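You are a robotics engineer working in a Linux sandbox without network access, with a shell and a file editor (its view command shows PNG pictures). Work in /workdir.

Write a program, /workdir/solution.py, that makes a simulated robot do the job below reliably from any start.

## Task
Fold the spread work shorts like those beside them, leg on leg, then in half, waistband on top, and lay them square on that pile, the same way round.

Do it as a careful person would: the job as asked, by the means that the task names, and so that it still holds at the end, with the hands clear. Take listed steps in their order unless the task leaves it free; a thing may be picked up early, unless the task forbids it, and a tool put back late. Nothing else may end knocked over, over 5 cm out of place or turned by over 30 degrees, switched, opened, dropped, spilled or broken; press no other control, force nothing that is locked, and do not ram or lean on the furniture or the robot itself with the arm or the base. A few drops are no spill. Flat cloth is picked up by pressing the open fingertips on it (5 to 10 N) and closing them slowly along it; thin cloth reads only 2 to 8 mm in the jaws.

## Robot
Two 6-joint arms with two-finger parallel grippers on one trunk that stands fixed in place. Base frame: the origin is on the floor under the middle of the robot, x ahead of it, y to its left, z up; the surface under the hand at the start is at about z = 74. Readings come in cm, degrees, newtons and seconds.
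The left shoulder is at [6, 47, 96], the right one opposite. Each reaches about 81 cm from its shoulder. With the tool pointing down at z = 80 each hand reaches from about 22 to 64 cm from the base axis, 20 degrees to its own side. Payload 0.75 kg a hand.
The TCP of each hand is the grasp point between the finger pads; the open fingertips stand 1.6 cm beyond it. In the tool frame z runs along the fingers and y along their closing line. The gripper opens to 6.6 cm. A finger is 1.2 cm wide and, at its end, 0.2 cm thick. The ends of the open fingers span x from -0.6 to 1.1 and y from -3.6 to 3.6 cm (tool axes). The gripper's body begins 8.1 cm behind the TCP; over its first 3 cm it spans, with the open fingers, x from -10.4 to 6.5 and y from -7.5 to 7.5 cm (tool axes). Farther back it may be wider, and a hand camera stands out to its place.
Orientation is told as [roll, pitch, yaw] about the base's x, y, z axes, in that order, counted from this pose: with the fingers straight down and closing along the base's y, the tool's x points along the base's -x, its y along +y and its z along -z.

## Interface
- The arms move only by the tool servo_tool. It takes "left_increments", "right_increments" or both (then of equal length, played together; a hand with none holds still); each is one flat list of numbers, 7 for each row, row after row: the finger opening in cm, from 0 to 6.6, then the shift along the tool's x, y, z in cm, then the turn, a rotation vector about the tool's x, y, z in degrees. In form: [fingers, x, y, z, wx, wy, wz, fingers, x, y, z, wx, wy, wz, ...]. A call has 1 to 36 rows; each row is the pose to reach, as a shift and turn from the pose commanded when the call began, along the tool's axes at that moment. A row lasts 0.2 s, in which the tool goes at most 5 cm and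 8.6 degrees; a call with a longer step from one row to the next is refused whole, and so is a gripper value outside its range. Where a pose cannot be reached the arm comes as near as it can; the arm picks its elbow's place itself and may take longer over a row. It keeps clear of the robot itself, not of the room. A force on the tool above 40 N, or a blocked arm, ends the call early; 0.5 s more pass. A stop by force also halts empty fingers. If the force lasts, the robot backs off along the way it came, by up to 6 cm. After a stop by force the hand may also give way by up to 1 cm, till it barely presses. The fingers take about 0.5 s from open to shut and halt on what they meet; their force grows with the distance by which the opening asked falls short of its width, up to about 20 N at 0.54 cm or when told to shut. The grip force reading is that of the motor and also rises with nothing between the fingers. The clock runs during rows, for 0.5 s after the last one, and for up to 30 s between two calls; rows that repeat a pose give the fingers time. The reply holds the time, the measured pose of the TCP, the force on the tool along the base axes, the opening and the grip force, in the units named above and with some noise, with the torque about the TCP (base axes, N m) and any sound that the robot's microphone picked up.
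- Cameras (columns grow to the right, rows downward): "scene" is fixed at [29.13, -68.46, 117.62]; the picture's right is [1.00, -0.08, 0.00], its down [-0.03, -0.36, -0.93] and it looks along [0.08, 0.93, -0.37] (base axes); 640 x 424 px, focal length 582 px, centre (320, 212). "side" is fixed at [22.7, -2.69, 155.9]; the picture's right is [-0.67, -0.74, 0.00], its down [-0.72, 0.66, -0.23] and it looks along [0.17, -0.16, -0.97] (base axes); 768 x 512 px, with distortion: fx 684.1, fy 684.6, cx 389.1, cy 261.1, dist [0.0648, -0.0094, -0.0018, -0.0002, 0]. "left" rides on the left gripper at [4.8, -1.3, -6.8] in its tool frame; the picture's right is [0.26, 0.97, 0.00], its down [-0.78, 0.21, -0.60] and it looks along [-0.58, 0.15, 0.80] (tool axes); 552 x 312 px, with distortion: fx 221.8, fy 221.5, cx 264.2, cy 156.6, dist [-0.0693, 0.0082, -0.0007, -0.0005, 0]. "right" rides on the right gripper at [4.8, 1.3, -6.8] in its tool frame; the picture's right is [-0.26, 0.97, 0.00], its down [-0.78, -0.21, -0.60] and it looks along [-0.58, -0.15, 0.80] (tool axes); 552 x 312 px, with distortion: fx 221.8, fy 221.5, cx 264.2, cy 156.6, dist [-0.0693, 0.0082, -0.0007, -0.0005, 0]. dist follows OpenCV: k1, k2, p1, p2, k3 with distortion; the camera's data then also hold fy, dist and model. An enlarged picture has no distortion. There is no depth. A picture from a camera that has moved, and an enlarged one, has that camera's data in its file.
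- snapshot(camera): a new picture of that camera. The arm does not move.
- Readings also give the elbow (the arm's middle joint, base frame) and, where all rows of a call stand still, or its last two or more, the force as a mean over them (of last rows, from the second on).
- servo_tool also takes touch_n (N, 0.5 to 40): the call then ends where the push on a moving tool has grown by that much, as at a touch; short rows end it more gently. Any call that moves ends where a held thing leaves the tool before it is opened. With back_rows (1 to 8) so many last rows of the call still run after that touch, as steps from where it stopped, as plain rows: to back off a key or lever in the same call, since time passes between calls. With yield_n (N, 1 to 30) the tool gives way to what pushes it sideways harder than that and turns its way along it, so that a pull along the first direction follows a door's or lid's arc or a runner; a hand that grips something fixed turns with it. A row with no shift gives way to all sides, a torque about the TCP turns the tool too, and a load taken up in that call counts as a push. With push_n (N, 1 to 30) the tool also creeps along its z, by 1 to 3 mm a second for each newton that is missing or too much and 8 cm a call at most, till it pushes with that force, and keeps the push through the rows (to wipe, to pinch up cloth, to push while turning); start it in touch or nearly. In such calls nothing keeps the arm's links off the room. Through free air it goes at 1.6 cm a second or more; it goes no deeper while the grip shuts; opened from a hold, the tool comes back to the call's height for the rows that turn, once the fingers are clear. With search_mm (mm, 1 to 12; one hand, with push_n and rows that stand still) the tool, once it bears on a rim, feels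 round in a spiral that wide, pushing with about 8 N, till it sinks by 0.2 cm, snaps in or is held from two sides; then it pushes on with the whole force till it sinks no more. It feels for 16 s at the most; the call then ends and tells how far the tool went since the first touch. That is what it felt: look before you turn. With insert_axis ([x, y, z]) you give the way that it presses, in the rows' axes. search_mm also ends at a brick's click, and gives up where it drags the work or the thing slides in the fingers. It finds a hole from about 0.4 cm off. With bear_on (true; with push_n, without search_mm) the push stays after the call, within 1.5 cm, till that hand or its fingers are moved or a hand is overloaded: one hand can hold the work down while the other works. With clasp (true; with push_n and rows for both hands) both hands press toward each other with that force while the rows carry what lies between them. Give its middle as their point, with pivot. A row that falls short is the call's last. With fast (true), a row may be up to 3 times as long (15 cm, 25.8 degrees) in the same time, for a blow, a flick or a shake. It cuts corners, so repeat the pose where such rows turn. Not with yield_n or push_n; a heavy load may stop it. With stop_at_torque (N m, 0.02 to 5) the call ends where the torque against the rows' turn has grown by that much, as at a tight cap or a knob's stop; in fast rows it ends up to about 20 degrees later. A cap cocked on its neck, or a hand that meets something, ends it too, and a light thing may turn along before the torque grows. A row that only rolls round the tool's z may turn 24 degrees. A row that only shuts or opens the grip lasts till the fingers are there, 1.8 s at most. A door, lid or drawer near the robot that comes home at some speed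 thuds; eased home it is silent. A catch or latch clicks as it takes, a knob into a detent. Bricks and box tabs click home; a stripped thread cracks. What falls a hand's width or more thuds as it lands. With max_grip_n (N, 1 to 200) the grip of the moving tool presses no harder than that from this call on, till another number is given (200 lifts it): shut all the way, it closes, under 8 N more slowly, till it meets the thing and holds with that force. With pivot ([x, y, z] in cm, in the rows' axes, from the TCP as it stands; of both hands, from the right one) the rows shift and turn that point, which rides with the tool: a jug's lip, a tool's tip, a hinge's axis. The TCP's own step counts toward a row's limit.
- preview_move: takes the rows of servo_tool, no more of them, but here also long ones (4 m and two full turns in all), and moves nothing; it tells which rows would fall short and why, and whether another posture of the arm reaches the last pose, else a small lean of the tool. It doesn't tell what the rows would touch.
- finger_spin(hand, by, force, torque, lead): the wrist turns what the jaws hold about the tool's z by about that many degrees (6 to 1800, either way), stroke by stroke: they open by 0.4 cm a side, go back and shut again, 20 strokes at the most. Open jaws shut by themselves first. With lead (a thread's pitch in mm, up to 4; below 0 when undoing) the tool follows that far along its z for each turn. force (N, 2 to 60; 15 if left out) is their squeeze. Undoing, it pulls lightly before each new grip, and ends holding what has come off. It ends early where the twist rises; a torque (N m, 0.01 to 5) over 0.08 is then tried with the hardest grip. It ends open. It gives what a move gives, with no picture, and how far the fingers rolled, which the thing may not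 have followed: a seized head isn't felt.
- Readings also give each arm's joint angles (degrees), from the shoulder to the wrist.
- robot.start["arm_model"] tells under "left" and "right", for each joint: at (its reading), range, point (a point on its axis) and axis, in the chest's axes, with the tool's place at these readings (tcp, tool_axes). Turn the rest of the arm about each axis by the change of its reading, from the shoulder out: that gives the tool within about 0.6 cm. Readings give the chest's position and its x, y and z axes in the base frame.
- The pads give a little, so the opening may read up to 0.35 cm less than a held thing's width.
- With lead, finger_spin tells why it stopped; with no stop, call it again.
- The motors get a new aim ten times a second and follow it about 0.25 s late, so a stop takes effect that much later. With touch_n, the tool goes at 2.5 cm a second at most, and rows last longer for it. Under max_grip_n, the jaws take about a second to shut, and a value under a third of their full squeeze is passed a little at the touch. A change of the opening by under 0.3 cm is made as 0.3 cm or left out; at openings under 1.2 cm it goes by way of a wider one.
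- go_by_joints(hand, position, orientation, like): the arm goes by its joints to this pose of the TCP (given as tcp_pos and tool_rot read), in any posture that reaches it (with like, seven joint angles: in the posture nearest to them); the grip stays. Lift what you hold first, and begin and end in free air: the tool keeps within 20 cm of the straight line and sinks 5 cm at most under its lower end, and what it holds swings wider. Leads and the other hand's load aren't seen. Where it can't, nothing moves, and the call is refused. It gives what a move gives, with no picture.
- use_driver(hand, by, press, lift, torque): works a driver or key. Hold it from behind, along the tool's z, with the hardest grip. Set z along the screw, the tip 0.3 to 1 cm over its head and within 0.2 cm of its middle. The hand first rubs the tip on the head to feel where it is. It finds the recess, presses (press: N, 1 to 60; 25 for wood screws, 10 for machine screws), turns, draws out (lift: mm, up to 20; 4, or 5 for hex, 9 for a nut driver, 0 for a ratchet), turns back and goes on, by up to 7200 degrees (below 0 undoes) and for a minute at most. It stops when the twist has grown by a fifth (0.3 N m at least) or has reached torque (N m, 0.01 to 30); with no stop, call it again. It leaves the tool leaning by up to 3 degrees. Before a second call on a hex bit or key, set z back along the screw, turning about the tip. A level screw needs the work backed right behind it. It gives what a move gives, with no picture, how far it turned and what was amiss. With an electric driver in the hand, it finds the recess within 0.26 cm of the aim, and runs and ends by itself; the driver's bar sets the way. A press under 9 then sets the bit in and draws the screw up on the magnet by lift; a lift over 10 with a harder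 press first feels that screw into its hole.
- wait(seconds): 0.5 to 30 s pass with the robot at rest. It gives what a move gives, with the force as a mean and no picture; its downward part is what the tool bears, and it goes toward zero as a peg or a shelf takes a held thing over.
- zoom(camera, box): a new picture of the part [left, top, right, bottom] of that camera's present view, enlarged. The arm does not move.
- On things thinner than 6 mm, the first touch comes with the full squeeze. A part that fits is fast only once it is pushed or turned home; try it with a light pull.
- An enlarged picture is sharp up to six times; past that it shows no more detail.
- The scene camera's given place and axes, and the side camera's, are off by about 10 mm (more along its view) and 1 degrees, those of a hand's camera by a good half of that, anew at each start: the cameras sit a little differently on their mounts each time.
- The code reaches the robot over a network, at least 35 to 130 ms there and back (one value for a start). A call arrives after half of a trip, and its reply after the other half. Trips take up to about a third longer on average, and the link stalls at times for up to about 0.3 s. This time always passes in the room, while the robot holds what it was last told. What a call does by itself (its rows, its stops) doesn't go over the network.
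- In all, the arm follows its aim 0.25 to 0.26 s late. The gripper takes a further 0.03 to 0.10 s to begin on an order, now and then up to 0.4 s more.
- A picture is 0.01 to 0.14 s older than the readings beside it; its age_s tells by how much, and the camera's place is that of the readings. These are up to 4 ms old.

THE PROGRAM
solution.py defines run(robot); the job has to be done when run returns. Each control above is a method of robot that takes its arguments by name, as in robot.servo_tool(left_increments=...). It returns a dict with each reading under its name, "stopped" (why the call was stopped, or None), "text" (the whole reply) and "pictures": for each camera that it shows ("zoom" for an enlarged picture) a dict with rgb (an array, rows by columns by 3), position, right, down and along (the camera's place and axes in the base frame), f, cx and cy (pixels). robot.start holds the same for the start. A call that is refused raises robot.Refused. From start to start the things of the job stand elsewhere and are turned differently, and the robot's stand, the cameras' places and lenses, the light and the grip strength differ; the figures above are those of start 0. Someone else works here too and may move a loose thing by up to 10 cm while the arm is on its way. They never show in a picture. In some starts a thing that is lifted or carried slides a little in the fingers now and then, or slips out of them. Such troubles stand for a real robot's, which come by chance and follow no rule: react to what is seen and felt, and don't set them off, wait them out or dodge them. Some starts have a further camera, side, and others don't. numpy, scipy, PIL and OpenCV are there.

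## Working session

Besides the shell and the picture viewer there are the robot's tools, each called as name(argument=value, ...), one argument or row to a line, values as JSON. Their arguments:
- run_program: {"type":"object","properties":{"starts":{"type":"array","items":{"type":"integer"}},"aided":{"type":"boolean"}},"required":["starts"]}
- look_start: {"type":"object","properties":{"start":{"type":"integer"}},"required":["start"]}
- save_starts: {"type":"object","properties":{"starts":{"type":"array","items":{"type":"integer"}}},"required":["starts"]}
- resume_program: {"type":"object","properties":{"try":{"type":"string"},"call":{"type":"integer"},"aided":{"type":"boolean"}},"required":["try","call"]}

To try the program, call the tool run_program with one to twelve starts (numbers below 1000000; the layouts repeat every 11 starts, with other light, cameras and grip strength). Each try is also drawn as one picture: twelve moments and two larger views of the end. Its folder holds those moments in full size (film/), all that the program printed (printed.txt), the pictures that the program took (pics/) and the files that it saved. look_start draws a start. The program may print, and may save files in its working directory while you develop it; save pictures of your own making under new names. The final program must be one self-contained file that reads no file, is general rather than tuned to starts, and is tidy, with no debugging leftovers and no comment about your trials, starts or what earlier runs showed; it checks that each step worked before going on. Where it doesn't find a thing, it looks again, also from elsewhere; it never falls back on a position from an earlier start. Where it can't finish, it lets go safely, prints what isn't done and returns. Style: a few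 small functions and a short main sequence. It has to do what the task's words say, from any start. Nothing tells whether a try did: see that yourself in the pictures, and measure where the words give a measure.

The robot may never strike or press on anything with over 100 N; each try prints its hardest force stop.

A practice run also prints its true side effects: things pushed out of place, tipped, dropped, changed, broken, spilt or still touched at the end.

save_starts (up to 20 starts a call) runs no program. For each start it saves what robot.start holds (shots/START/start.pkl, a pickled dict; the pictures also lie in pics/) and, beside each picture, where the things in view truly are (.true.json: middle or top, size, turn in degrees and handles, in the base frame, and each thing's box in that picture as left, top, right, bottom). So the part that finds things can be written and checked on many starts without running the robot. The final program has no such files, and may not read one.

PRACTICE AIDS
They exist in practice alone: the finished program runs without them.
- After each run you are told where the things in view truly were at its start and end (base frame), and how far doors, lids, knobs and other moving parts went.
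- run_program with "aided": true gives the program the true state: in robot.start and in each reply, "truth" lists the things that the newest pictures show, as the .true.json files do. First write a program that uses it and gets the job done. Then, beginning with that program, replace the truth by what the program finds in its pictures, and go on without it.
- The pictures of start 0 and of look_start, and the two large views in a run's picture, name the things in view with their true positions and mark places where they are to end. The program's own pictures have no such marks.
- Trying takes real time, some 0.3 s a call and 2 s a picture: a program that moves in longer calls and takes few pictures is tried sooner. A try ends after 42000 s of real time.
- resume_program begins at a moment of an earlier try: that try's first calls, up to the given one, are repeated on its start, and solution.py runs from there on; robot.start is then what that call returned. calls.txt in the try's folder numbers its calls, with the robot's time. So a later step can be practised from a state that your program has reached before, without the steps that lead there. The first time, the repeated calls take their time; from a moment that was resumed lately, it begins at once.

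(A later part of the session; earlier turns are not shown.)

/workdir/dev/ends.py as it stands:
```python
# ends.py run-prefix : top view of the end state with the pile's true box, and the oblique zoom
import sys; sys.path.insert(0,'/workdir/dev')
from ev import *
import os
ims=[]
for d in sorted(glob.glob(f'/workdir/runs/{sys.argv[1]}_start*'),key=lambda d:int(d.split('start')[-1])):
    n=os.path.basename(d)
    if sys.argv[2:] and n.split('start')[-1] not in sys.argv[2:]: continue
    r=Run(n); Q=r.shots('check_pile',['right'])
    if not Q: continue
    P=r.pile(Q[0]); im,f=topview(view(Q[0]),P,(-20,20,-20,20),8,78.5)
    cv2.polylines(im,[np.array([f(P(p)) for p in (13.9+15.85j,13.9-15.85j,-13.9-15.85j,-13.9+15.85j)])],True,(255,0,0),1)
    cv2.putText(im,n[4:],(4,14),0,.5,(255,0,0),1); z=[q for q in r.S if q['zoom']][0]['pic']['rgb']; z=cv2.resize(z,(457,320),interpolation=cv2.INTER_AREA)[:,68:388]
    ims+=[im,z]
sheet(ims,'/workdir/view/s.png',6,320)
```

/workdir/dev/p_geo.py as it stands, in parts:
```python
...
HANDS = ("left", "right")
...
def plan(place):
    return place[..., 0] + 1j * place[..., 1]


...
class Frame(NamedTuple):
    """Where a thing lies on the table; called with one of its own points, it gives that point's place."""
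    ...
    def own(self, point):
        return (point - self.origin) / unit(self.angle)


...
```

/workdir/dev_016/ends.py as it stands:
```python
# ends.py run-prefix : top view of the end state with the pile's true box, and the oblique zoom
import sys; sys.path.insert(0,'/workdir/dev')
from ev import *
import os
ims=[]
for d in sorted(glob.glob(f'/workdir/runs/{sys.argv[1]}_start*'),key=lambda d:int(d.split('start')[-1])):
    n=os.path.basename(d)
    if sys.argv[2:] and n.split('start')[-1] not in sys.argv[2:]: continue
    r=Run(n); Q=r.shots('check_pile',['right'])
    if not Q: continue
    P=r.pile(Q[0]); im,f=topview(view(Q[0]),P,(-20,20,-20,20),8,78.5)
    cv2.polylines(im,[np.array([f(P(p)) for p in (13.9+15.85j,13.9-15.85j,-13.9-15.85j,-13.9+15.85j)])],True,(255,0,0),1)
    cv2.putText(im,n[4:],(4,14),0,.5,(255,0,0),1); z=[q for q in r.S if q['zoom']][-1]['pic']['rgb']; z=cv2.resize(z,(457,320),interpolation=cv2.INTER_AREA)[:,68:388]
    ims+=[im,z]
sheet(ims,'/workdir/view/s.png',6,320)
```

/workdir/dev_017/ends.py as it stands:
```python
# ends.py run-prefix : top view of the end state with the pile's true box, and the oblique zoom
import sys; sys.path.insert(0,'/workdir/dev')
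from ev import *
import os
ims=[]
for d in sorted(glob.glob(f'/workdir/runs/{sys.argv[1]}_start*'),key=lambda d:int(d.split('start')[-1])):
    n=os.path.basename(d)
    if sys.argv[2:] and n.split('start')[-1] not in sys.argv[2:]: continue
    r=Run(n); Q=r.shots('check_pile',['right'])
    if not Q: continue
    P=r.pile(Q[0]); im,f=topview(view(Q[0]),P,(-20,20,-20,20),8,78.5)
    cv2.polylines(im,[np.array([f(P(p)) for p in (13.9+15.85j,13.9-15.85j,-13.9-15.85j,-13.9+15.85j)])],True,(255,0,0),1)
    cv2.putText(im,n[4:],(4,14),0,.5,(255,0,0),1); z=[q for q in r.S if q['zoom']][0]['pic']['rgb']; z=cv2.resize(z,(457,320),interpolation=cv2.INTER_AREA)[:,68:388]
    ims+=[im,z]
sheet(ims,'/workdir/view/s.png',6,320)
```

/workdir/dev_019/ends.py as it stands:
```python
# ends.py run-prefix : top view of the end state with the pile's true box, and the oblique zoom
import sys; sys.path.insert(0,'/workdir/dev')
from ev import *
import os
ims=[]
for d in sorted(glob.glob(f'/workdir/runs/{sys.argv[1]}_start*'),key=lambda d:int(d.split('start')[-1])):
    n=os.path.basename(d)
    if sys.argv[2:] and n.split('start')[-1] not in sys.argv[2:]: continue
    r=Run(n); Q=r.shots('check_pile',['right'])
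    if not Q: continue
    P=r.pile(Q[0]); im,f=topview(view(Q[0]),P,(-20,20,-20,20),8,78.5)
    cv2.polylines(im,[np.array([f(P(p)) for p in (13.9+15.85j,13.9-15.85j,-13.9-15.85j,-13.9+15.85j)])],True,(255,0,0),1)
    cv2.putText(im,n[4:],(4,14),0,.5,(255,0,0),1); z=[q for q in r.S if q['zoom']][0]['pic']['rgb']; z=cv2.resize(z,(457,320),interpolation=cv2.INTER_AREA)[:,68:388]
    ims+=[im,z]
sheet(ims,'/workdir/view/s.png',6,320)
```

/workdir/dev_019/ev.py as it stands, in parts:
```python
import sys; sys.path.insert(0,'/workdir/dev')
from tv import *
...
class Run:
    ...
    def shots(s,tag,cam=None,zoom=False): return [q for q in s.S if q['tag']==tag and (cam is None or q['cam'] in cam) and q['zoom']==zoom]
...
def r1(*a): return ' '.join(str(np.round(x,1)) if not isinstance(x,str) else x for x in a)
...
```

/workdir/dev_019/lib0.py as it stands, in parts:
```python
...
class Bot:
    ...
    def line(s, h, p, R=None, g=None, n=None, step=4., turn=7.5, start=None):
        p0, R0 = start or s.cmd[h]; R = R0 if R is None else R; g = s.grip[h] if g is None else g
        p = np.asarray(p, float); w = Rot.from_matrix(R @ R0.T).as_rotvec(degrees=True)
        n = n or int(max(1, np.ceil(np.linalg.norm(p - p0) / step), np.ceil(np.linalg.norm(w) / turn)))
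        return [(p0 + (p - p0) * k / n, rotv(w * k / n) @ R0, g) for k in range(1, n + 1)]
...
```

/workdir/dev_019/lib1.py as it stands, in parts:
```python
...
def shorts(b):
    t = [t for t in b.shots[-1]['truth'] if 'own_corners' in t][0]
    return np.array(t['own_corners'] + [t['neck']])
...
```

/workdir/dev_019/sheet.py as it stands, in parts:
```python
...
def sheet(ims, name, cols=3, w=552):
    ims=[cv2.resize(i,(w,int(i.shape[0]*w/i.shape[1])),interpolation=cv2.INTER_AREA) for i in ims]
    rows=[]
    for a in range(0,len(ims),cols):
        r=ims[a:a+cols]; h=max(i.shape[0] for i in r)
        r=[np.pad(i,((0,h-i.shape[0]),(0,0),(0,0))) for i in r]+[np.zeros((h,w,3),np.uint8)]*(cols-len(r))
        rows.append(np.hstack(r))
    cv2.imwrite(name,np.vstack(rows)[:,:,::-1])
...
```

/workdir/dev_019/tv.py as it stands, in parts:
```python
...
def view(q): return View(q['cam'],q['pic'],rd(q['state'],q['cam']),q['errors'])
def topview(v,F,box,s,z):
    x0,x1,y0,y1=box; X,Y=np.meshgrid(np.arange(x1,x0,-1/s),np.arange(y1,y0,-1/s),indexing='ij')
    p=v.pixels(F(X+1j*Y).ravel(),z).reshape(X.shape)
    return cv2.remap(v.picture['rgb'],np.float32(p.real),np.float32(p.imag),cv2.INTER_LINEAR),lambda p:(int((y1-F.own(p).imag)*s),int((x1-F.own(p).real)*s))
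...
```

```bash
cd /workdir; for s in 212 213 214 215 216 217 218 219 220 221 222 223; do echo -n "$s "; grep -h "^RESULT\|^PRINT" runs/021_start$s/log.txt | cut -c1-260; done; python3 dev/ends.py 021; echo; sed -n '/find_pile F/,$p' runs/021_start223/log.txt | cut -c1-330
```

```text
212 RESULT F((41.8-58.3j),12.0) [ 4.8-15.j   5.4-14.6j 13.  -4.j  10.6 -6.2j 11.8+12.2j] rect [-14.2-15.3j   5.4-14.6j  11.8+13.5j -16.1+11.6j] [78.5 78.7 78.1 78.8] mid (-3.3+0.1j) top 80.5
213 RESULT F((52-43.3j),1.0) [ 4.2-13.5j  6.4-15.4j 13.2 -4.1j  9.9 -4.8j 11.7+13.j ] rect [-14.9-14.2j   6.4-15.4j  11.6+13.7j -14.9+13.2j] [79.  78.1 78.8 79.6] mid (-3.1+0.3j) top 80.2
214 RESULT F((54-48.7j),-15.0) [ 3.3-15.j   4.9-15.6j 12.5 -3.7j 10.2 -5.j  12. +13.5j] rect [  4.9-15.6j  12. +14.4j -14.8+14.4j -15.7-13.j ] [77.7 78.7 78.9 78.9] mid (-3.2+1.1j) top 80.2
215 RESULT F((41.3-52.9j),4.0) [ 4.8-12.7j  4.5-13.6j 12.2 -4.8j 10.  -6.5j 12. +12.2j] rect [-13.6-12.8j   4.5-13.6j  12. +13.1j -15.7+13.j ] [79.1 79.2 78.9 78.7] mid (-3.3+0.9j) top 81.1
216 RESULT F((49.7-45.9j),-19.0) [ 6.9-11.3j  8.1 -9.8j 13.6 -1.9j 11.  -3.2j 11.8+14.8j] rect [  8.3 -9.5j  11.8+15.7j -16. +13.5j -12.8-13.3j] [78.7 78.1 78.3 80.9] mid (-2.4+2.1j) top 81.1
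217 RESULT F((43.8-64.1j),1.0) [ 6.6-12.5j  9.2-12.8j 13.9 -3.2j 10.9 -3.9j 12.5+13.4j] rect [-12.5-14.1j   9.2-12.8j  12.5+14.5j -14.7+12.5j] [80.6 77.7 77.9 78.7] mid (-1.9+1j) top 80.8
218 RESULT F((43.6-47.4j),-7.0) [ 3.6-13.5j  5.9-14.5j 12.9 -4.6j 11.5 -4.j  12.9+14.4j] rect [  5.9-14.5j  12.9+14.4j -13.6+15.j  -13.5-13.4j] [77.2 78.7 80.  78.7] mid (-2.5+1.6j) top 80.8
219 RESULT F((40.9-44.2j),-9.0) [ 4.6-13.7j  6.8-13.8j 14.1 -1.7j 11.3 -4.6j 12.1+13.8j] rect [  6.8-13.8j  11.8+15.4j -14.8+13.j  -13.8-13.5j] [77.4 78.4 79.9 79.8] mid (-2.3+1.3j) top 80.6
220 RESULT F((53.7-60.1j),-5.0) [ 7.2-12.4j  9.6-12.1j 14.  -2.3j 11.8 -3.9j 12.4+14.j ] rect [-12.2-13.6j   9.6-12.1j  12.1+15.3j -14.7+12.8j] [80.5 77.6 77.9 80. ] mid (-1.7+1.5j) top 80.7
221 RESULT F((55.5-39.9j),15.0) [ 6.9-12.j   8.5-11.8j 14.4 -3.5j 12.  -4.3j 12.7+14.1j] rect [-12.4-13.4j   8.5-11.8j  12.8+14.7j -14.5+13.3j] [80.2 78.4 78.8 79.5] mid (-1.8+1.5j) top 80.8
222 RESULT F((49.2-42.6j),-15.0) [ 4.2-13.7j  6.6-13.5j 14.  -2.j  11.4 -3.8j 12. +14.5j] rect [  6.6-13.5j  11.8+15.5j -15.1+13.5j -12.7-14.5j] [77.6 77.8 78.5 77.8] mid (-2.4+1.4j) top 80.4
223 PRINT The job is not done: the shorts are not folded in half

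> find_pile F((42.3-58.5j),12.1)
  #53 t=72.3 (3.9) n=16 L [44.2 23.  90.5] rot=[ -2 -26 -91] F=[-8  4  0] gap=6.55 n=16 R [44.3  1.8 89.9] rot=[  0 -24  92] F=[-11 -12  -1] gap=6.6  
  #54 t=74.3 (2.0) n=6 L [44.8 22.3 77.1] rot=[  0 -26 -92] F=[2 0 4] gap=6.55 n=6 R [44.4  2.4 77. ] rot=[ -2 -25  94] F=[1 0 3] gap=6.6  
  #55 t=75.1 (0.8) n=1 L [44.1 22.4 75.8] rot=[ -2 -26 -92] F=[ 2 -1  3] gap=6.55 n=1 R [44.   2.1 75.7] rot=[ -1 -25  93] F=[1 0 3] gap=6.6  
  #56 t=84.6 (9.5) n=14 L [44.5 22.3 74.6] rot=[ -1 -27 -92] F=[-4  2 12] gap=0.83 n=14 R [44.5  3.2 74.3] rot=[ -2 -26  93] F=[-6 -8 13] gap=0.6 push 
  #57 t=86.3 (1.7) n=3 L [43.3 22.9 79.9] rot=[ -4 -25 -91] F=[-2 -1 -7] gap=0.81 n=3 R [43.3  2.3 78.4] rot=[  2 -22  93] F=[ 0  2 -6] gap=0.34  
  #58 t=87.0 (0.7) n=1 L [44.8 22.4 77.6] rot=[ -1 -26 -91] F=[-8  4  4] gap=0.81 n=1 R [44.5  3.5 78.1] rot=[ -2 -25  94] F=[-11 -12   2] gap=0.34  
  #59 t=89.9 (2.9) n=6 L [44.8 22.4 85.6] rot=[ -2 -26 -91] F=[-1  0 -4] gap=6.6 n=6 R [44.5  3.5 85.3] rot=[ -1 -24  94] F=[-1  0 -5] gap=6.6  
  #60 t=92.3 (2.4) n=9 L [ 37.9  33.8 101.9] rot=[  0  -8 -69] F=[ 0  1 -5] gap=6.6 n=9 R [ 42.1 -20.1 104.7] rot=[ -6 -18  97] F=[8 6 2] gap=6.6  
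 #61 fold_in_half left [29.5 -0.9j 26.2 -2.j  67.2 +9.3j 64.8 +7.8j 66.4+26.2j] [77.1 74.2 74.3 77.1 76.2] 80.5
 #62 fold_in_half right [29.5 -0.9j 26.2 -2.j  67.2 +9.3j 64.8 +7.8j 66.4+26.2j] [77.1 74.2 74.3 77.1 76.2] 80.5
> find the shorts folded leg on leg (F((19.7+28.3j),-1.9) 0.6)
> excess the shorts folded leg on leg 1.7
> check_leg_on_leg F((19.7+28.3j),-1.9)
  #63 t=94.6 (2.3) n=7 L [40.3 22.8 91.1] rot=[  0 -26 -92] F=[-3  1  2] gap=6.6 n=7 R [39.   1.4 90.4] rot=[ -1 -24  93] F=[ -7 -10   0] gap=6.6  
  #64 t=96.4 (1.8) n=6 L [39.9 22.1 76.7] rot=[ -1 -27 -92] F=[0 1 4] gap=6.6 n=6 R [39.5  2.3 77.1] rot=[ -1 -26  92] F=[0 0 3] gap=6.6  
  #65 t=97.2 (0.8) n=1 L [39.6 22.3 75.7] rot=[ -2 -26 -93] F=[0 0 4] gap=6.6 n=1 R [39.4  2.  75.9] rot=[ -1 -25  92] F=[1 2 2] gap=6.6  
  #66 t=106.6 (9.4) n=14 L [40.  22.2 74.6] rot=[ -1 -27 -92] F=[-4  3 12] gap=0.83 n=14 R [39.8  2.6 74.3] rot=[ -2 -26  92] F=[-2 -4 13] gap=0.78 push 
  #67 t=107.8 (1.2) n=3 L [39.  22.8 80.3] rot=[ -4 -25 -92] F=[-1 -1 -6] gap=0.81 n=3 R [38.8  1.6 78.6] rot=[  1 -22  93] F=[ 0  0 -5] gap=0.75  
> take_half_fold (F((40+22.2j),-0.8) 19.4)
  #68 t=110.0 (2.2) n=8 L [46.9 21.9 94.8] rot=[ -2 -25 -93] F=[-5  2 -4] gap=0.81 n=8 R [46.8  2.8 94.8] rot=[ -8 -24  96] F=[-5 -6 -6] gap=0.75  
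  #69 t=112.0 (2.0) n=7 L [59.8 14.9 95.3] rot=[  3 -25 -86] F=[-20   9  -6] gap=0.81 n=7 R [61.3 -4.5 95.8] rot=[-35 -20 114] F=[-17 -11  -3] gap=0.73  
  #70 t=115.8 (3.8) n=16 L [38.3 12.1 76.8] rot=[ -2 -25 -84] F=[ 7 -6 -5] gap=0.81 n=16 R [41.  -7.5 76.8] rot=[ -1 -25 100] F=[ 9  7 -5] gap=0.73  
  #71 t=118.2 (2.4) n=6 L [37.9 12.3 85.4] rot=[ -2 -24 -84] F=[-1  1 -5] gap=6.6  
  #72 t=120.6 (2.4) n=9 L [ 41.1  38.7 104. ] rot=[  3 -19 -80] F=[ 0 -1 -4] gap=6.6  
 #73 fold_in_half left [47.3-11.2j 50.3-10.2j 70.7 +8.4j 69.4 +5.9j 62.8+23.4j] [74.2 74.3 74.3 76.9 76.1] 79.3
> find the folded shorts (F((63.2+24.4j),24.1) 1.0)
PRINT The job is not done: the shorts are not folded in half
  #74 t=127.3 (6.7) n=6 R [40.5 -7.5 85.3] rot=[  0 -25 100] F=[ 0  1 -7] gap=6.6  
 #75 end right [47.4-11.1j 50.4-10.2j 70.8 +8.4j 69.5 +5.9j 62.8+23.4j] [74.2 74.3 74.3 76.9 76.1] 78.8
```

View /workdir/view/s.png

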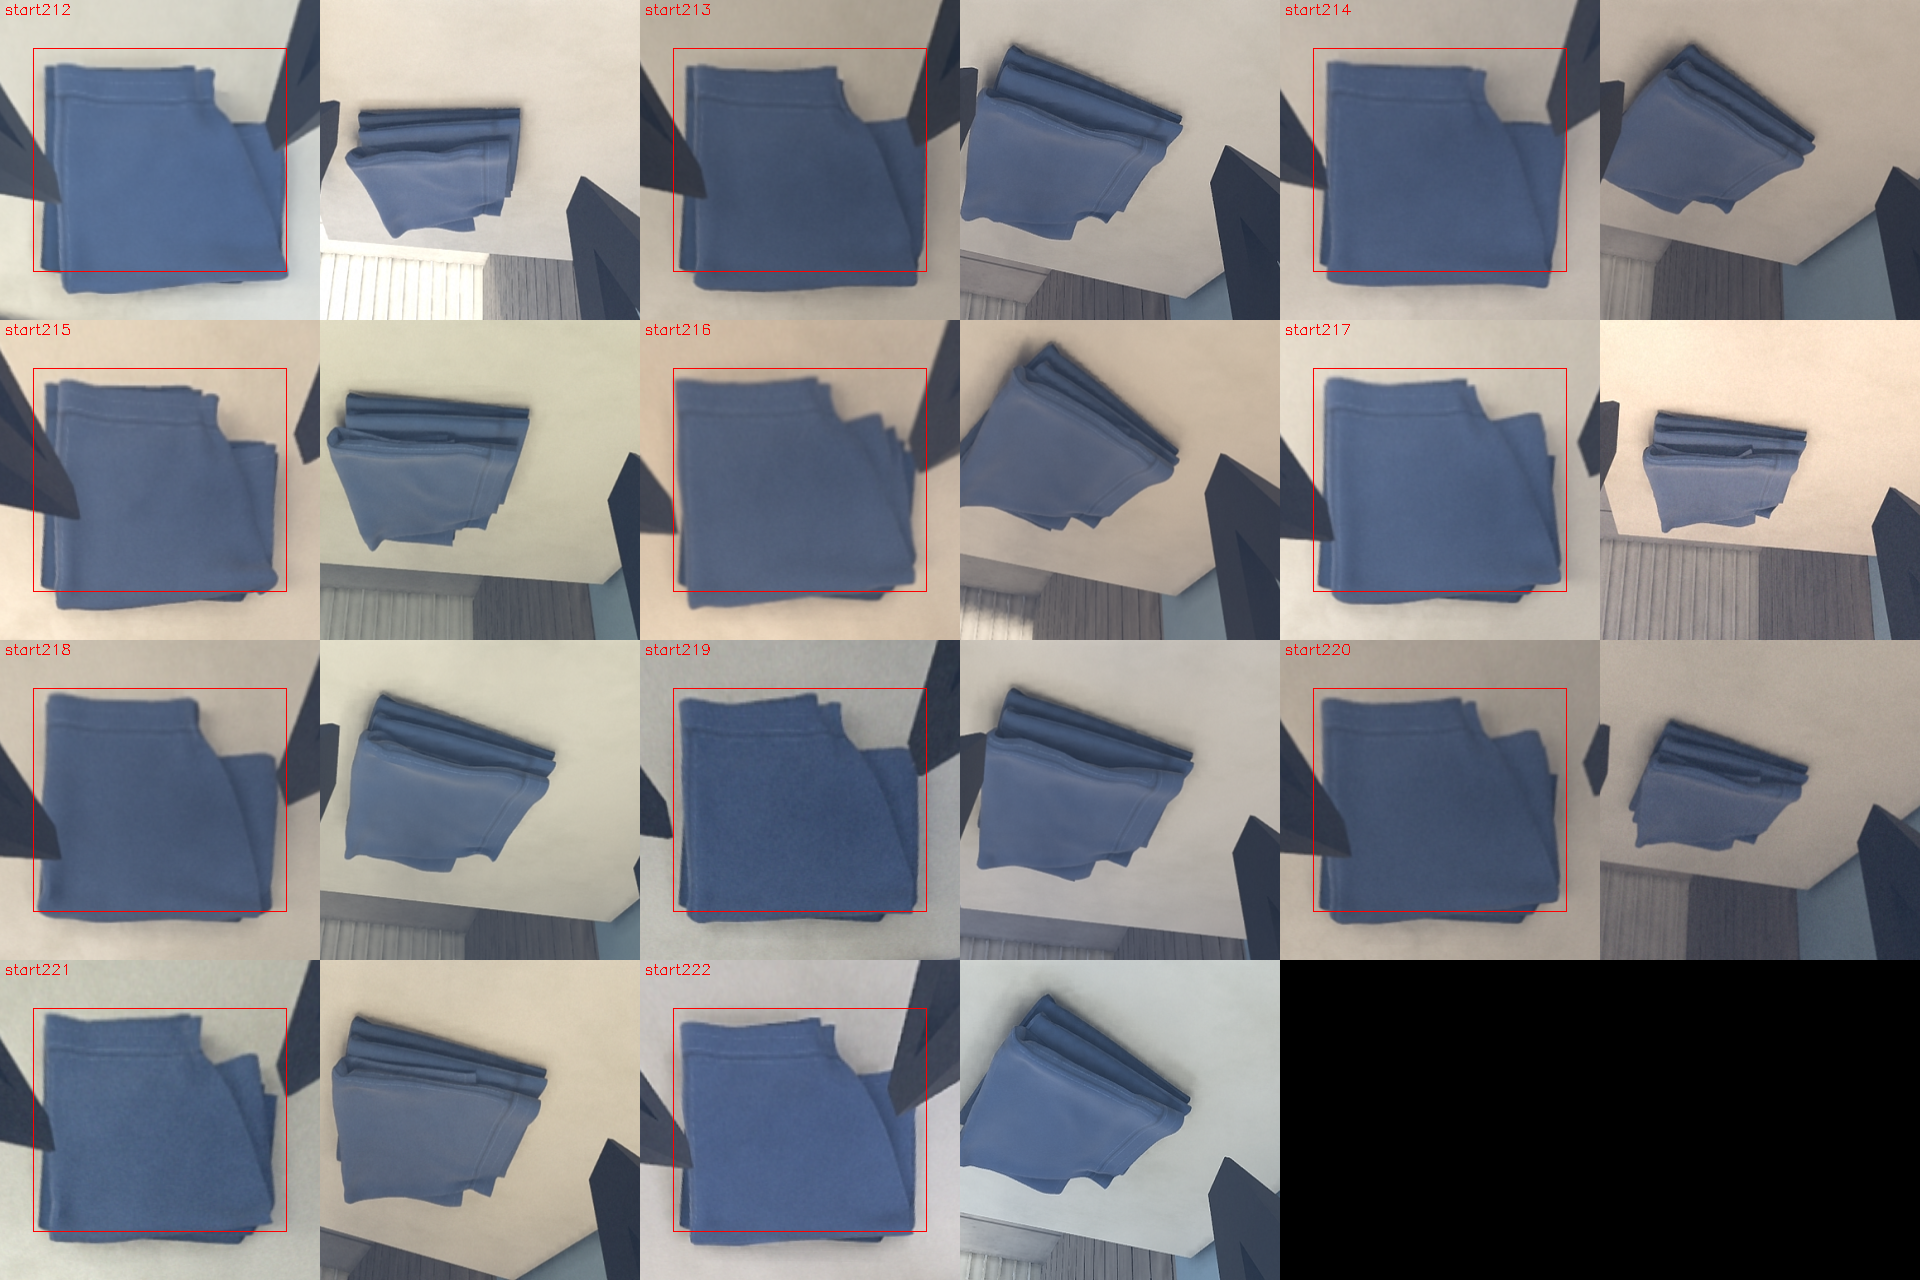

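```bash
cd /workdir && cat > dev/x223.py <<'E'
import sys; sys.path.insert(0,'/workdir/dev')
from ev import *
ims=[]
for n in sys.argv[1:]:
    r=Run(n)
    for q in r.shots('check_leg_on_leg',HANDS)+r.shots('fold_in_half',HANDS):
        im,f=topview(view(q),Frame(0,0),(15,80,-20,40),6,74.8); cv2.putText(im,f"{n[4:]} {q['tag']} {q['cam']} {q['call']}",(4,14),0,.5,(255,0,0),1)
        for g in range(20,80,10): cv2.line(im,f(complex(g,-20)),f(complex(g,-17)),(255,0,0)); cv2.putText(im,str(g),f(complex(g,-13)),0,.4,(255,0,0))
        C=r.C([q])
        for c in (C if C is not None else []): cv2.circle(im,f(c),2,(255,0,0),-1)
        ims.append(im)
sheet(ims,'/workdir/view/s.png',5,360)
E
python3 dev/x223.py 021_start223 019_start204; sed -n '/find_pile F/,/find the folded/p' runs/019_start204/log.txt | cut -c1-250; grep -h "check_leg_on_leg" runs/021_start223/log.txt runs/019_start204/log.txt | cut -c1-200
```

```text
> find_pile F((42.5-51.8j),5.1)
  #54 t=72.0 (3.6) n=14 L [44.5 22.5 90.6] rot=[  1 -28 -93] F=[-8  3  0] gap=6.56 n=14 R [43.5  1.9 90.2] rot=[  1 -21  88] F=[-10 -11  -1] gap=6.59  
  #55 t=73.8 (1.8) n=6 L [45.3 22.  77.2] rot=[  2 -28 -92] F=[ 2 -1  3] gap=6.56 n=6 R [43.7  2.2 77.2] rot=[  1 -23  89] F=[1 0 4] gap=6.59  
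  #56 t=74.8 (1.0) n=1 L [44.6 22.3 75.7] rot=[  1 -28 -92] F=[ 1 -1  4] gap=6.56 n=1 R [43.5  1.7 75.7] rot=[  1 -22  89] F=[2 1 4] gap=6.59  
  #57 t=84.3 (9.5) n=14 L [45.  21.8 74.6] rot=[  1 -28 -92] F=[-6  4 12] gap=0.84 n=14 R [43.9  2.4 74.9] rot=[  0 -23  88] F=[-3 -5 13] gap=0.38 push 
  #58 t=85.5 (1.2) n=3 L [43.8 22.4 79.9] rot=[ -2 -27 -92] F=[-1 -1 -6] gap=0.73 n=3 R [42.8  1.9 78.9] rot=[  3 -20  89] F=[ 0  1 -4] gap=0.38  
  #59 t=86.4 (0.9) n=1 L [45.2 21.8 77.7] rot=[  2 -27 -92] F=[-8  2  3] gap=0.7 n=1 R [44.1  2.8 78.3] rot=[  0 -23  89] F=[-3 -2  2] gap=0.38  
  #60 t=88.6 (2.2) n=6 L [45.1 21.8 85.3] rot=[  0 -28 -93] F=[-1  0 -4] gap=6.59 n=6 R [44.   2.6 85.3] rot=[  1 -21  88] F=[ 5  6 -3] gap=6.56  
  #61 t=90.8 (2.2) n=8 L [ 38.1  33.6 102.3] rot=[  1 -12 -68] F=[-1 -1 -5] gap=6.59 n=8 R [ 42.3 -20.3 104.6] rot=[ -4 -16  95] F=[7 5 2] gap=6.56  
 #62 fold_in_half left [28.4 -1.1j 24.2 -1.6j 68.7 +9.1j 65.7 +7.7j 67.4+25.8j] [77.3 74.3 74.4 77.2 76.7] 80.1
 #63 fold_in_half right [28.4 -1.1j 24.2 -1.6j 68.7 +9.1j 65.7 +7.7j 67.4+25.8j] [77.3 74.3 74.4 77.2 76.7] 80.1
> find the shorts folded leg on leg (F((27.4+29.8j),-5.5) 0.5)
> excess the shorts folded leg on leg 3.0
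> check_leg_on_leg F((24.2+28j),-1.0)
  #64 t=93.0 (2.2) n=7 L [45.  23.  90.8] rot=[  1 -28 -92] F=[-8  4  0] gap=6.59 n=7 R [43.   1.4 90.3] rot=[  0 -21  89] F=[ -9 -10   0] gap=6.56  
  #65 t=94.8 (1.8) n=6 L [45.3 21.9 77. ] rot=[  2 -28 -92] F=[ 2 -1  4] gap=6.59 n=6 R [43.6  2.2 77.1] rot=[  0 -23  88] F=[1 1 2] gap=6.56  
  #66 t=95.6 (0.8) n=1 L [44.4 22.1 75.8] rot=[  1 -28 -92] F=[1 0 3] gap=6.59 n=1 R [43.4  1.9 75.7] rot=[  1 -22  89] F=[0 2 4] gap=6.56  
  #67 t=100.2 (4.6) n=14 L [45.  22.1 74.5] rot=[  2 -28 -92] F=[-5  4 12] gap=0.73 n=14 R [43.8  2.5 74.9] rot=[  0 -23  88] F=[-7 -9 13] gap=0.78 push 
  #68 t=101.4 (1.2) n=3 L [43.8 22.7 79.9] rot=[ -2 -26 -92] F=[-1 -2 -6] gap=0.7 n=3 R [42.8  1.7 78.9] rot=[  3 -20  88] F=[ 1  2 -5] gap=0.76  
> take_half_fold (F((45+22.1j),-3.5) 19.5)
  #69 t=103.6 (2.2) n=8 L [52.1 21.6 95.4] rot=[  2 -29 -94] F=[-14   4  -4] gap=0.7 n=8 R [51.3  2.1 94.1] rot=[-17 -20  94] F=[16 15  2] gap=0.73  
  #70 t=105.2 (1.6) n=5 L [59.4 14.7 94.5] rot=[  4 -28 -86] F=[-19   9  -5] gap=0.7 n=5 R [61.  -4.9 95.3] rot=[-30 -19 110] F=[-11  -7  -4] gap=0.73  
  #71 t=109.0 (3.8) n=16 L [38.4 12.1 77.1] rot=[ -1 -27 -81] F=[ 9 -6 -6] gap=0.7 n=16 R [41.2 -7.7 77.3] rot=[  1 -24  99] F=[ 9  7 -5] gap=0.73  
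  #72 t=111.0 (2.0) n=6 L [38.1 12.2 85.5] rot=[ -1 -27 -81] F=[ 1  2 -6] gap=6.59  
  #73 t=113.4 (2.4) n=9 L [ 41.4  38.6 104. ] rot=[  5 -22 -79] F=[ 0 -1 -5] gap=6.59  
 #74 fold_in_half left [48.  -8.5j 57.7 -8.9j 63.3 +4.6j 60.7 +1.j  58.6+19.2j] [74.1 74.2 74.3 76.9 76.7] 82.6
> find the folded shorts (F((59.2+20.4j),8.3) 0.9)
 #47 check_leg_on_leg left [25.6 -1.5j 23.2 -3.4j 71.3 +7.8j 69.  +6.7j 71.4+24.9j] [77.2 74.2 74.3 77.2 76.1] 77.4
 #48 check_leg_on_leg right [25.6 -1.5j 23.2 -3.4j 71.3 +7.8j 69.  +6.7j 71.4+24.9j] [77.2 74.2 74.3 77.2 76.1] 77.4
> check_leg_on_leg F((24+28.3j),-1.0)
> check_leg_on_leg F((19.7+28.3j),-1.9)
 #48 check_leg_on_leg left [25.6 -2.2j 23.6 -3.6j 71.7 +7.7j 69.6 +6.7j 71.7+25.2j] [77.4 74.2 74.3 77.1 76.2] 77.4
 #49 check_leg_on_leg right [25.6 -2.2j 23.6 -3.6j 71.7 +7.7j 69.6 +6.7j 71.7+25.2j] [77.4 74.2 74.3 77.1 76.2] 77.4
> check_leg_on_leg F((24.2+28j),-1.0)
> check_leg_on_leg F((24.2+28j),-1.0)
```

View /workdir/view/s.png

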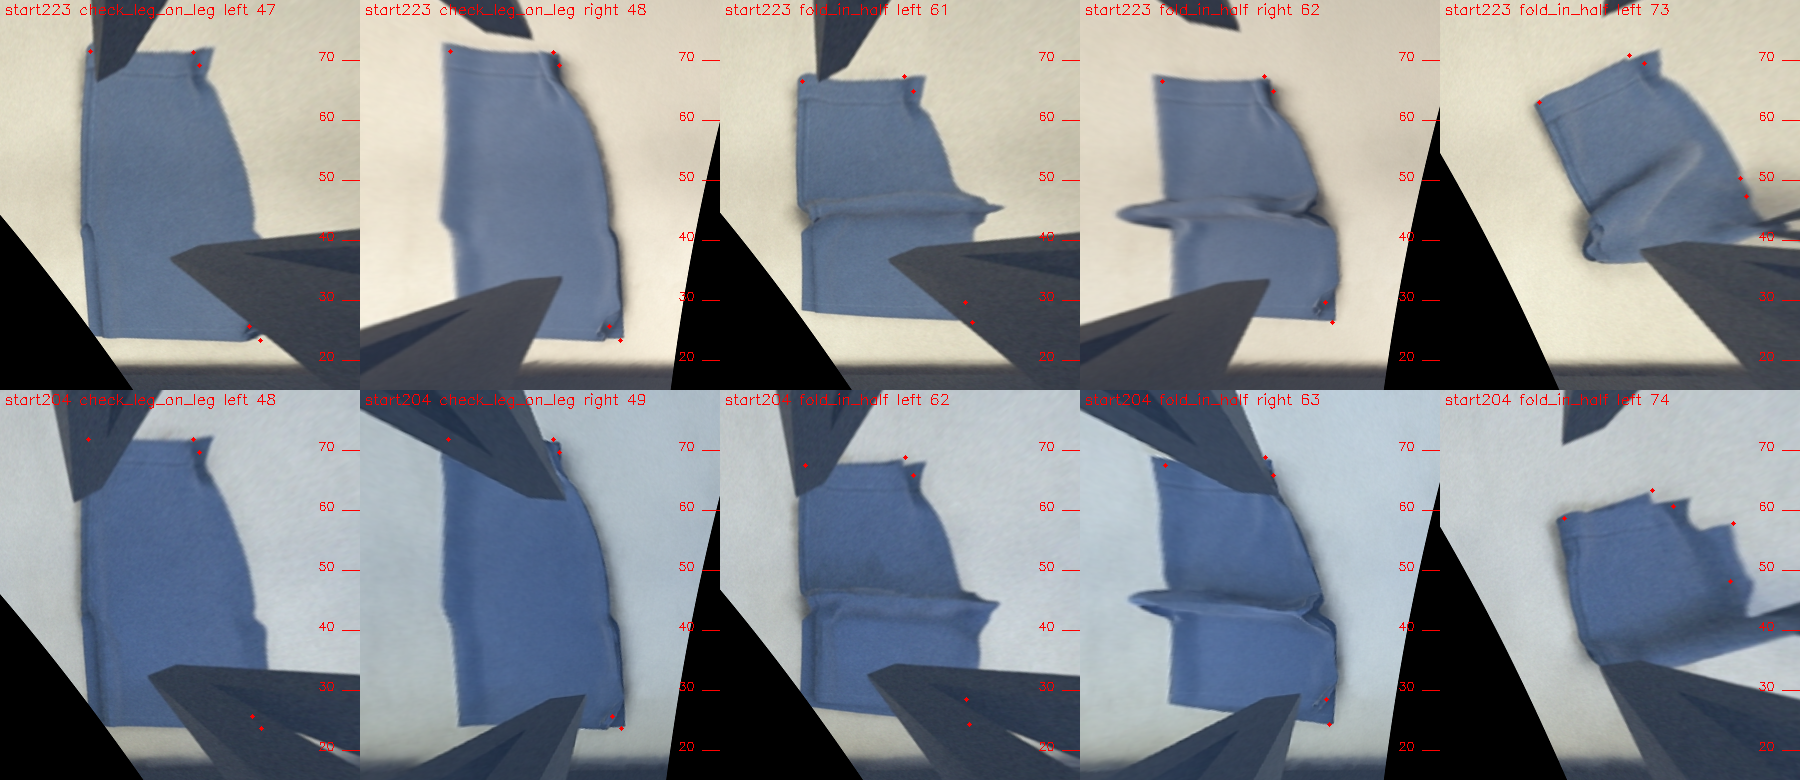

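```bash
cd /workdir && cat > dev/cmp.py <<'E'
import sys; sys.path.insert(0,'/workdir/dev')
from ev import *
import os
first=True
for pre in sys.argv[1:]:
  for d in sorted(glob.glob(f'/workdir/runs/{pre}_start*'),key=lambda d:int(d.split('start')[-1])):
    n=os.path.basename(d); r=Run(n); q=[q for q in r.S if q['tag']=='end' and not q['zoom']][0]; T=shorts(q); P=[t for t in q['truth'] if 'own_corners' not in t and t['centre'][2]>75.6]
    if not P: continue
    if first: print(T,P); first=False
    P=Frame(complex(*P[0]['centre'][:2]),P[0]['yaw']+90); c=P.own(plan(np.array(T['corners']))); c=c[np.argsort(np.angle(c))]
    print(n[4:],r1(P.own(plan(np.array(T['own_corners']+[T['neck']]))),c),{k:v for k,v in T.items() if k in('size','yaw','top_z')},re.findall(r'> take_half_fold (.*)',r.L))
E
python3 dev/cmp.py 019 021
```

```text
{'name': 'blue work shorts', 'centre': [47.1, 13.1, 74.5], 'corners': [[23.1, -3.7, 74.2], [71.3, 7.3, 74.4], [71.5, 25.8, 75.0], [23.9, 24.7, 74.2]], 'top_z': 77.4, 'own_corners': [[25.8, -0.6, 77.4], [23.1, -3.7, 74.2], [71.3, 7.3, 74.4], [69.2, 7.4, 77.2]], 'lies_open': 0.51, 'neck': [71.4, 25.6, 76.0]} [{'name': 'folded blue shorts', 'centre': [49.2, -42.6, 76.4], 'size': [31.7, 27.8, 1.6], 'yaw': -105.0, 'tilt': 0, 'foot_top_z': [75.6, 77.2]}]
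start200 [-33.5+34.5j -35.3+30.8j   8.4+53.9j   6.4+53.5j   3.8+71.6j] [  8.4+53.9j   3.8+71.8j -41.9+58.5j -35.3+30.8j] {'top_z': 77.4} ['(F((44.4+22j),-3.1) 19.0)']
start202 [-25.4+43.8j -27.3+40.2j  21. +50.j   18.4+50.8j  21.6+68.5j] [ 21. +50.j   21.7+68.5j -26.1+68.6j -27.3+40.2j] {'top_z': 77.3} ['(F((45.4+22.2j),-4.4) 19.3)']
start203 [-40.1+37.3j -40.9+35.8j   2.7+59.j    0.8+59.2j  -1.9+77.1j] [  2.7+59.j   -1.9+77.1j -47.8+63.5j -40.9+35.8j] {'top_z': 77.4} ['(F((45.1+21.5j),-1.9) 17.1)']
start204 [-12.7+51.1j -14.8+49.9j  34.2+57.j   31.9+56.1j  35.7+74.4j] [ 34.2+57.j   35.8+75.j  -11.7+78.2j -14.8+49.9j] {'top_z': 77.4} ['(F((45+22.1j),-3.5) 19.5)']
start205 [-38.3+34.j  -38.9+31.1j   3.4+56.8j   1.6+56.2j  -2.1+74.4j] [  3.4+56.8j  -2.1+74.5j -47.2+58.4j -38.9+31.1j] {'top_z': 77.2} ['(F((44.8+21.8j),-3.8) 19.0)']
start207 [-23.4+45.7j -25.9+41.1j  20.7+57.6j  18.5+57.6j  18.9+75.9j] [ 20.7+57.6j  18.9+76.j  -28.5+69.4j -25.9+41.1j] {'top_z': 77.2} ['(F((44.7+21.9j),-4.2) 19.2)']
start208 [-22.4+39.2j -23.5+37.4j  22.3+55.6j  20.2+54.7j  19.8+73.j ] [ 22.3+55.6j  19.8+73.5j -27.3+65.5j -23.5+37.4j] {'top_z': 77.7} ['(F((45.4+22.1j),-2.7) 19.4)']
start210 [-19.5+44.2j -21.7+43.4j  27.7+42.6j  25.1+42.8j  31.7+60.j ] [ 27.7+42.6j  31.9+60.3j -14.1+70.7j -21.7+43.4j] {'top_z': 77.6} ['(F((45.8+22.3j),-2.0) 19.4)']
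start211 [-35.3+33.7j -35.2+31.2j   8.7+53.7j   6.8+52.2j   4.5+70.8j] [  8.7+53.7j   4.5+71.3j -41.5+58.9j -35.2+31.2j] {'top_z': 77.1} ['(F((44.4+22j),-3.7) 19.2)']
start213 [-24.8+41.j  -26.4+39.2j  21.8+50.1j  19.2+52.j   22. +69.3j] [ 21.8+50.1j  22. +69.3j -25.6+67.6j -26.4+39.2j] {'top_z': 77.1} ['(F((45.7+22j),2.1) 19.6)']
start214 [-39.8+39.j  -40.8+36.j    2.8+59.2j   0.7+59.1j  -1.7+77.2j] [  2.8+59.2j  -1.7+77.2j -47.7+63.5j -40.8+36.j ] {'top_z': 77.4} ['(F((44.8+22.6j),-0.9) 19.3)']
start215 [-13.5+51.3j -15.2+49.6j  33.8+56.j   31.5+55.4j  35.5+73.6j] [ 33.8+56.j   35.7+74.1j -11.8+77.8j -15.2+49.6j] {'top_z': 77.7} ['(F((43.9+22.2j),-0.7) 20.0)']
start216 [-37.6+34.j  -38.3+31.j    3.3+57.7j   0.9+56.3j  -2.5+73.9j] [  3.3+57.7j  -2.7+74.7j -47.4+57.9j -38.3+31.j ] {'top_z': 77.8} ['(F((44.8+22.1j),0.8) 19.3)']
start218 [-23.9+44.3j -25.6+41.5j  20.8+58.2j  19. +58.8j  18.7+77.3j] [ 20.8+58.2j  18.7+77.3j -28.4+69.9j -25.6+41.5j] {'top_z': 77.5} ['(F((44.4+22.2j),-1.4) 18.9)']
start219 [-22.7+39.j  -23.5+37.j   22. +55.9j  19.6+54.9j  19.3+73.2j] [ 22. +55.9j  19.3+73.8j -27.7+65.1j -23.5+37.j ] {'top_z': 77.6} ['(F((44.8+22.1j),-0.4) 19.4)']
start221 [-19.9+45.2j -21.7+43.8j  27.7+42.4j  25.5+42.3j  32. +59.9j] [ 27.7+42.4j  32.1+60.j  -13.8+71.j  -21.7+43.8j] {'top_z': 77.9} ['(F((45.2+22.5j),1.6) 19.4)']
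start222 [-34.1+32.4j -34.9+30.7j   8.5+54.1j   6.2+52.9j   4. +70.9j] [  8.5+54.1j   3.9+71.6j -42. +58.2j -34.9+30.7j] {'top_z': 77.2} ['(F((44.3+22.2j),0.4) 19.5)']
```

```bash
cd /workdir && sed -i "s/if q\['tag'\]=='end' and not q\['zoom'\]\]\[0\]/if q['tag']=='end' and not q['zoom']][-1]/" dev/cmp.py && python3 dev/cmp.py 019 021 | cut -c1-260; python3 dev/ends.py 019
```

```text
{'name': 'blue work shorts', 'centre': [47.0, -40.9, 78.2], 'corners': [[49.3, -59.0, 77.7], [65.5, -32.3, 78.2], [40.8, -25.1, 78.1], [31.2, -51.4, 77.7]], 'top_z': 81.2, 'own_corners': [[46.8, -58.3, 77.5], [49.3, -59.0, 77.7], [60.9, -50.4, 77.4], [58.4, -5
start200 [ 1.7-15.8j  4.3-15.8j 13.3 -4.5j 10.9 -5.j  13. +13.5j] [-15.1-13.2j   4.3-15.8j  13.1+14.2j -12.6+14.7j] {'top_z': 81.2} ['(F((44.4+22j),-3.1) 19.0)']
start201 [ 4.1-13.6j  6.3-13.7j 13.9 -2.9j 11.1 -5.5j 12.5+13.j ] [-12.6-15.3j   6.3-13.7j  12.5+14.6j -14.3+13.8j] {'top_z': 80.9} ['(F((44.3+21.9j),-3.4) 19.1)']
start202 [ 1.8-15.2j  3.4-17.3j 14.  -3.3j 11.3 -3.7j 12.9+14.6j] [-14.5-13.9j   3.4-17.3j  12.9+15.1j -13.4+14.7j] {'top_z': 80.2} ['(F((45.4+22.2j),-4.4) 19.3)']
start203 [-0.4-15.6j  0.3-17.5j 13.1 -6.7j 11.3 -5.9j 14.5+12.j ] [-16.5-13.1j   1.1-17.j   14.6+12.1j -11.7+15.j ] {'top_z': 80.6} ['(F((45.1+21.5j),-1.9) 17.1)']
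start204 [ 3.5-13.7j  8.2-13.5j 15.1 -1.4j 11.9 -4.8j 12.9+13.3j] [-12.9-14.4j   8.2-13.5j  12.9+15.1j -12.9+13.8j] {'top_z': 80.6} ['(F((45+22.1j),-3.5) 19.5)']
start205 [ 0.6-15.8j  2.7-17.4j 13.7 -4.6j 11.4 -5.8j 13.3+12.9j] [-15.6-13.8j   2.7-17.4j  13.2+13.8j -12.5+14.3j] {'top_z': 80.7} ['(F((44.8+21.8j),-3.8) 19.0)']
start206 [ 1.1-14.9j  2.1-16.j  13.4 -4.8j 11.  -4.j  14. +13.2j] [-15.3-13.5j   2.8-15.7j  14.1+13.7j -12.4+14.9j] {'top_z': 81.0} ['(F((45+22.5j),-0.8) 19.4)']
start207 [ 2.7-14.1j  4. -16.5j 13.8 -4.3j 11.7 -4.8j 13.5+13.4j] [-14.2-13.9j   4. -16.5j  13.5+14.1j -13.6+12.8j] {'top_z': 82.0} ['(F((44.7+21.9j),-4.2) 19.2)']
start208 [ 3.9-14.7j  6.4-15.1j 13.9 -2.5j 11.5 -4.4j 12.2+14.1j] [-13. -15.1j   6.4-15.1j  12.1+15.3j -14.7+12.7j] {'top_z': 80.6} ['(F((45.4+22.1j),-2.7) 19.4)']
start209 [ 1.3-15.j   4.5-16.2j 13.8 -3.9j 11.8 -4.7j 13. +14.1j] [-14.9-14.j    4.5-16.2j  13. +14.7j -13.2+14.9j] {'top_z': 80.4} ['(F((44.8+22.3j),-1.8) 19.2)']
start210 [ 3.6-15.8j  5.6-16.2j 14.3 -3.9j 11.7 -5.2j 13.3+13.7j] [-13.5-14.j    5.6-16.2j  13.3+14.5j -13.1+13.6j] {'top_z': 81.2} ['(F((45.8+22.3j),-2.0) 19.4)']
start211 [11.5 -8.j  11.9 -9.5j 13.4 -3.1j 11.2 -5.j  11.4+13.8j] [-10.7-13.8j  11.9 -9.5j  11.4+14.7j -15.6+13.j ] {'top_z': 80.7} ['(F((44.4+22j),-3.7) 19.2)']
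start212 [ 4.8-15.j   5.4-14.6j 13.  -4.j  10.6 -6.2j 11.8+12.2j] [-14.2-15.3j   5.4-14.6j  11.8+13.5j -16.1+11.6j] {'top_z': 80.5} ['(F((44.5+22.1j),-0.3) 19.3)']
start213 [ 4.2-13.5j  6.4-15.4j 13.2 -4.1j  9.9 -4.8j 11.7+13.j ] [-14.9-14.2j   6.4-15.4j  11.6+13.7j -14.9+13.2j] {'top_z': 80.2} ['(F((45.7+22j),2.1) 19.6)']
start214 [ 3.3-15.j   4.9-15.6j 12.5 -3.7j 10.2 -5.j  12. +13.5j] [-15.7-13.j    4.9-15.6j  12. +14.4j -14.8+14.4j] {'top_z': 80.2} ['(F((44.8+22.6j),-0.9) 19.3)']
start215 [ 4.8-12.7j  4.5-13.6j 12.2 -4.8j 10.  -6.5j 12. +12.2j] [-13.6-12.8j   4.5-13.6j  12. +13.1j -15.7+13.j ] {'top_z': 81.1} ['(F((43.9+22.2j),-0.7) 20.0)']
start216 [ 6.9-11.3j  8.1 -9.8j 13.6 -1.9j 11.  -3.2j 11.8+14.8j] [-12.8-13.3j   8.3 -9.5j  11.8+15.7j -16. +13.5j] {'top_z': 81.1} ['(F((44.8+22.1j),0.8) 19.3)']
start217 [ 6.6-12.5j  9.2-12.8j 13.9 -3.2j 10.9 -3.9j 12.5+13.4j] [-12.5-14.1j   9.2-12.8j  12.5+14.5j -14.7+12.5j] {'top_z': 80.8} ['(F((44.7+22.7j),1.6) 19.7)']
start218 [ 3.6-13.5j  5.9-14.5j 12.9 -4.6j 11.5 -4.j  12.9+14.4j] [-13.5-13.4j   5.9-14.5j  12.9+14.4j -13.6+15.j ] {'top_z': 80.8} ['(F((44.4+22.2j),-1.4) 18.9)']
start219 [ 4.6-13.7j  6.8-13.8j 14.1 -1.7j 11.3 -4.6j 12.1+13.8j] [-13.8-13.5j   6.8-13.8j  11.8+15.4j -14.8+13.j ] {'top_z': 80.6} ['(F((44.8+22.1j),-0.4) 19.4)']
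start220 [ 7.2-12.4j  9.6-12.1j 14.  -2.3j 11.8 -3.9j 12.4+14.j ] [-12.2-13.6j   9.6-12.1j  12.1+15.3j -14.7+12.8j] {'top_z': 80.7} ['(F((44.4+22.3j),0.4) 19.1)']
start221 [ 6.9-12.j   8.5-11.8j 14.4 -3.5j 12.  -4.3j 12.7+14.1j] [-12.4-13.4j   8.5-11.8j  12.8+14.7j -14.5+13.3j] {'top_z': 80.8} ['(F((45.2+22.5j),1.6) 19.4)']
start222 [ 4.2-13.7j  6.6-13.5j 14.  -2.j  11.4 -3.8j 12. +14.5j] [-12.7-14.5j   6.6-13.5j  11.8+15.5j -15.1+13.5j] {'top_z': 80.4} ['(F((44.3+22.2j),0.4) 19.5)']
```

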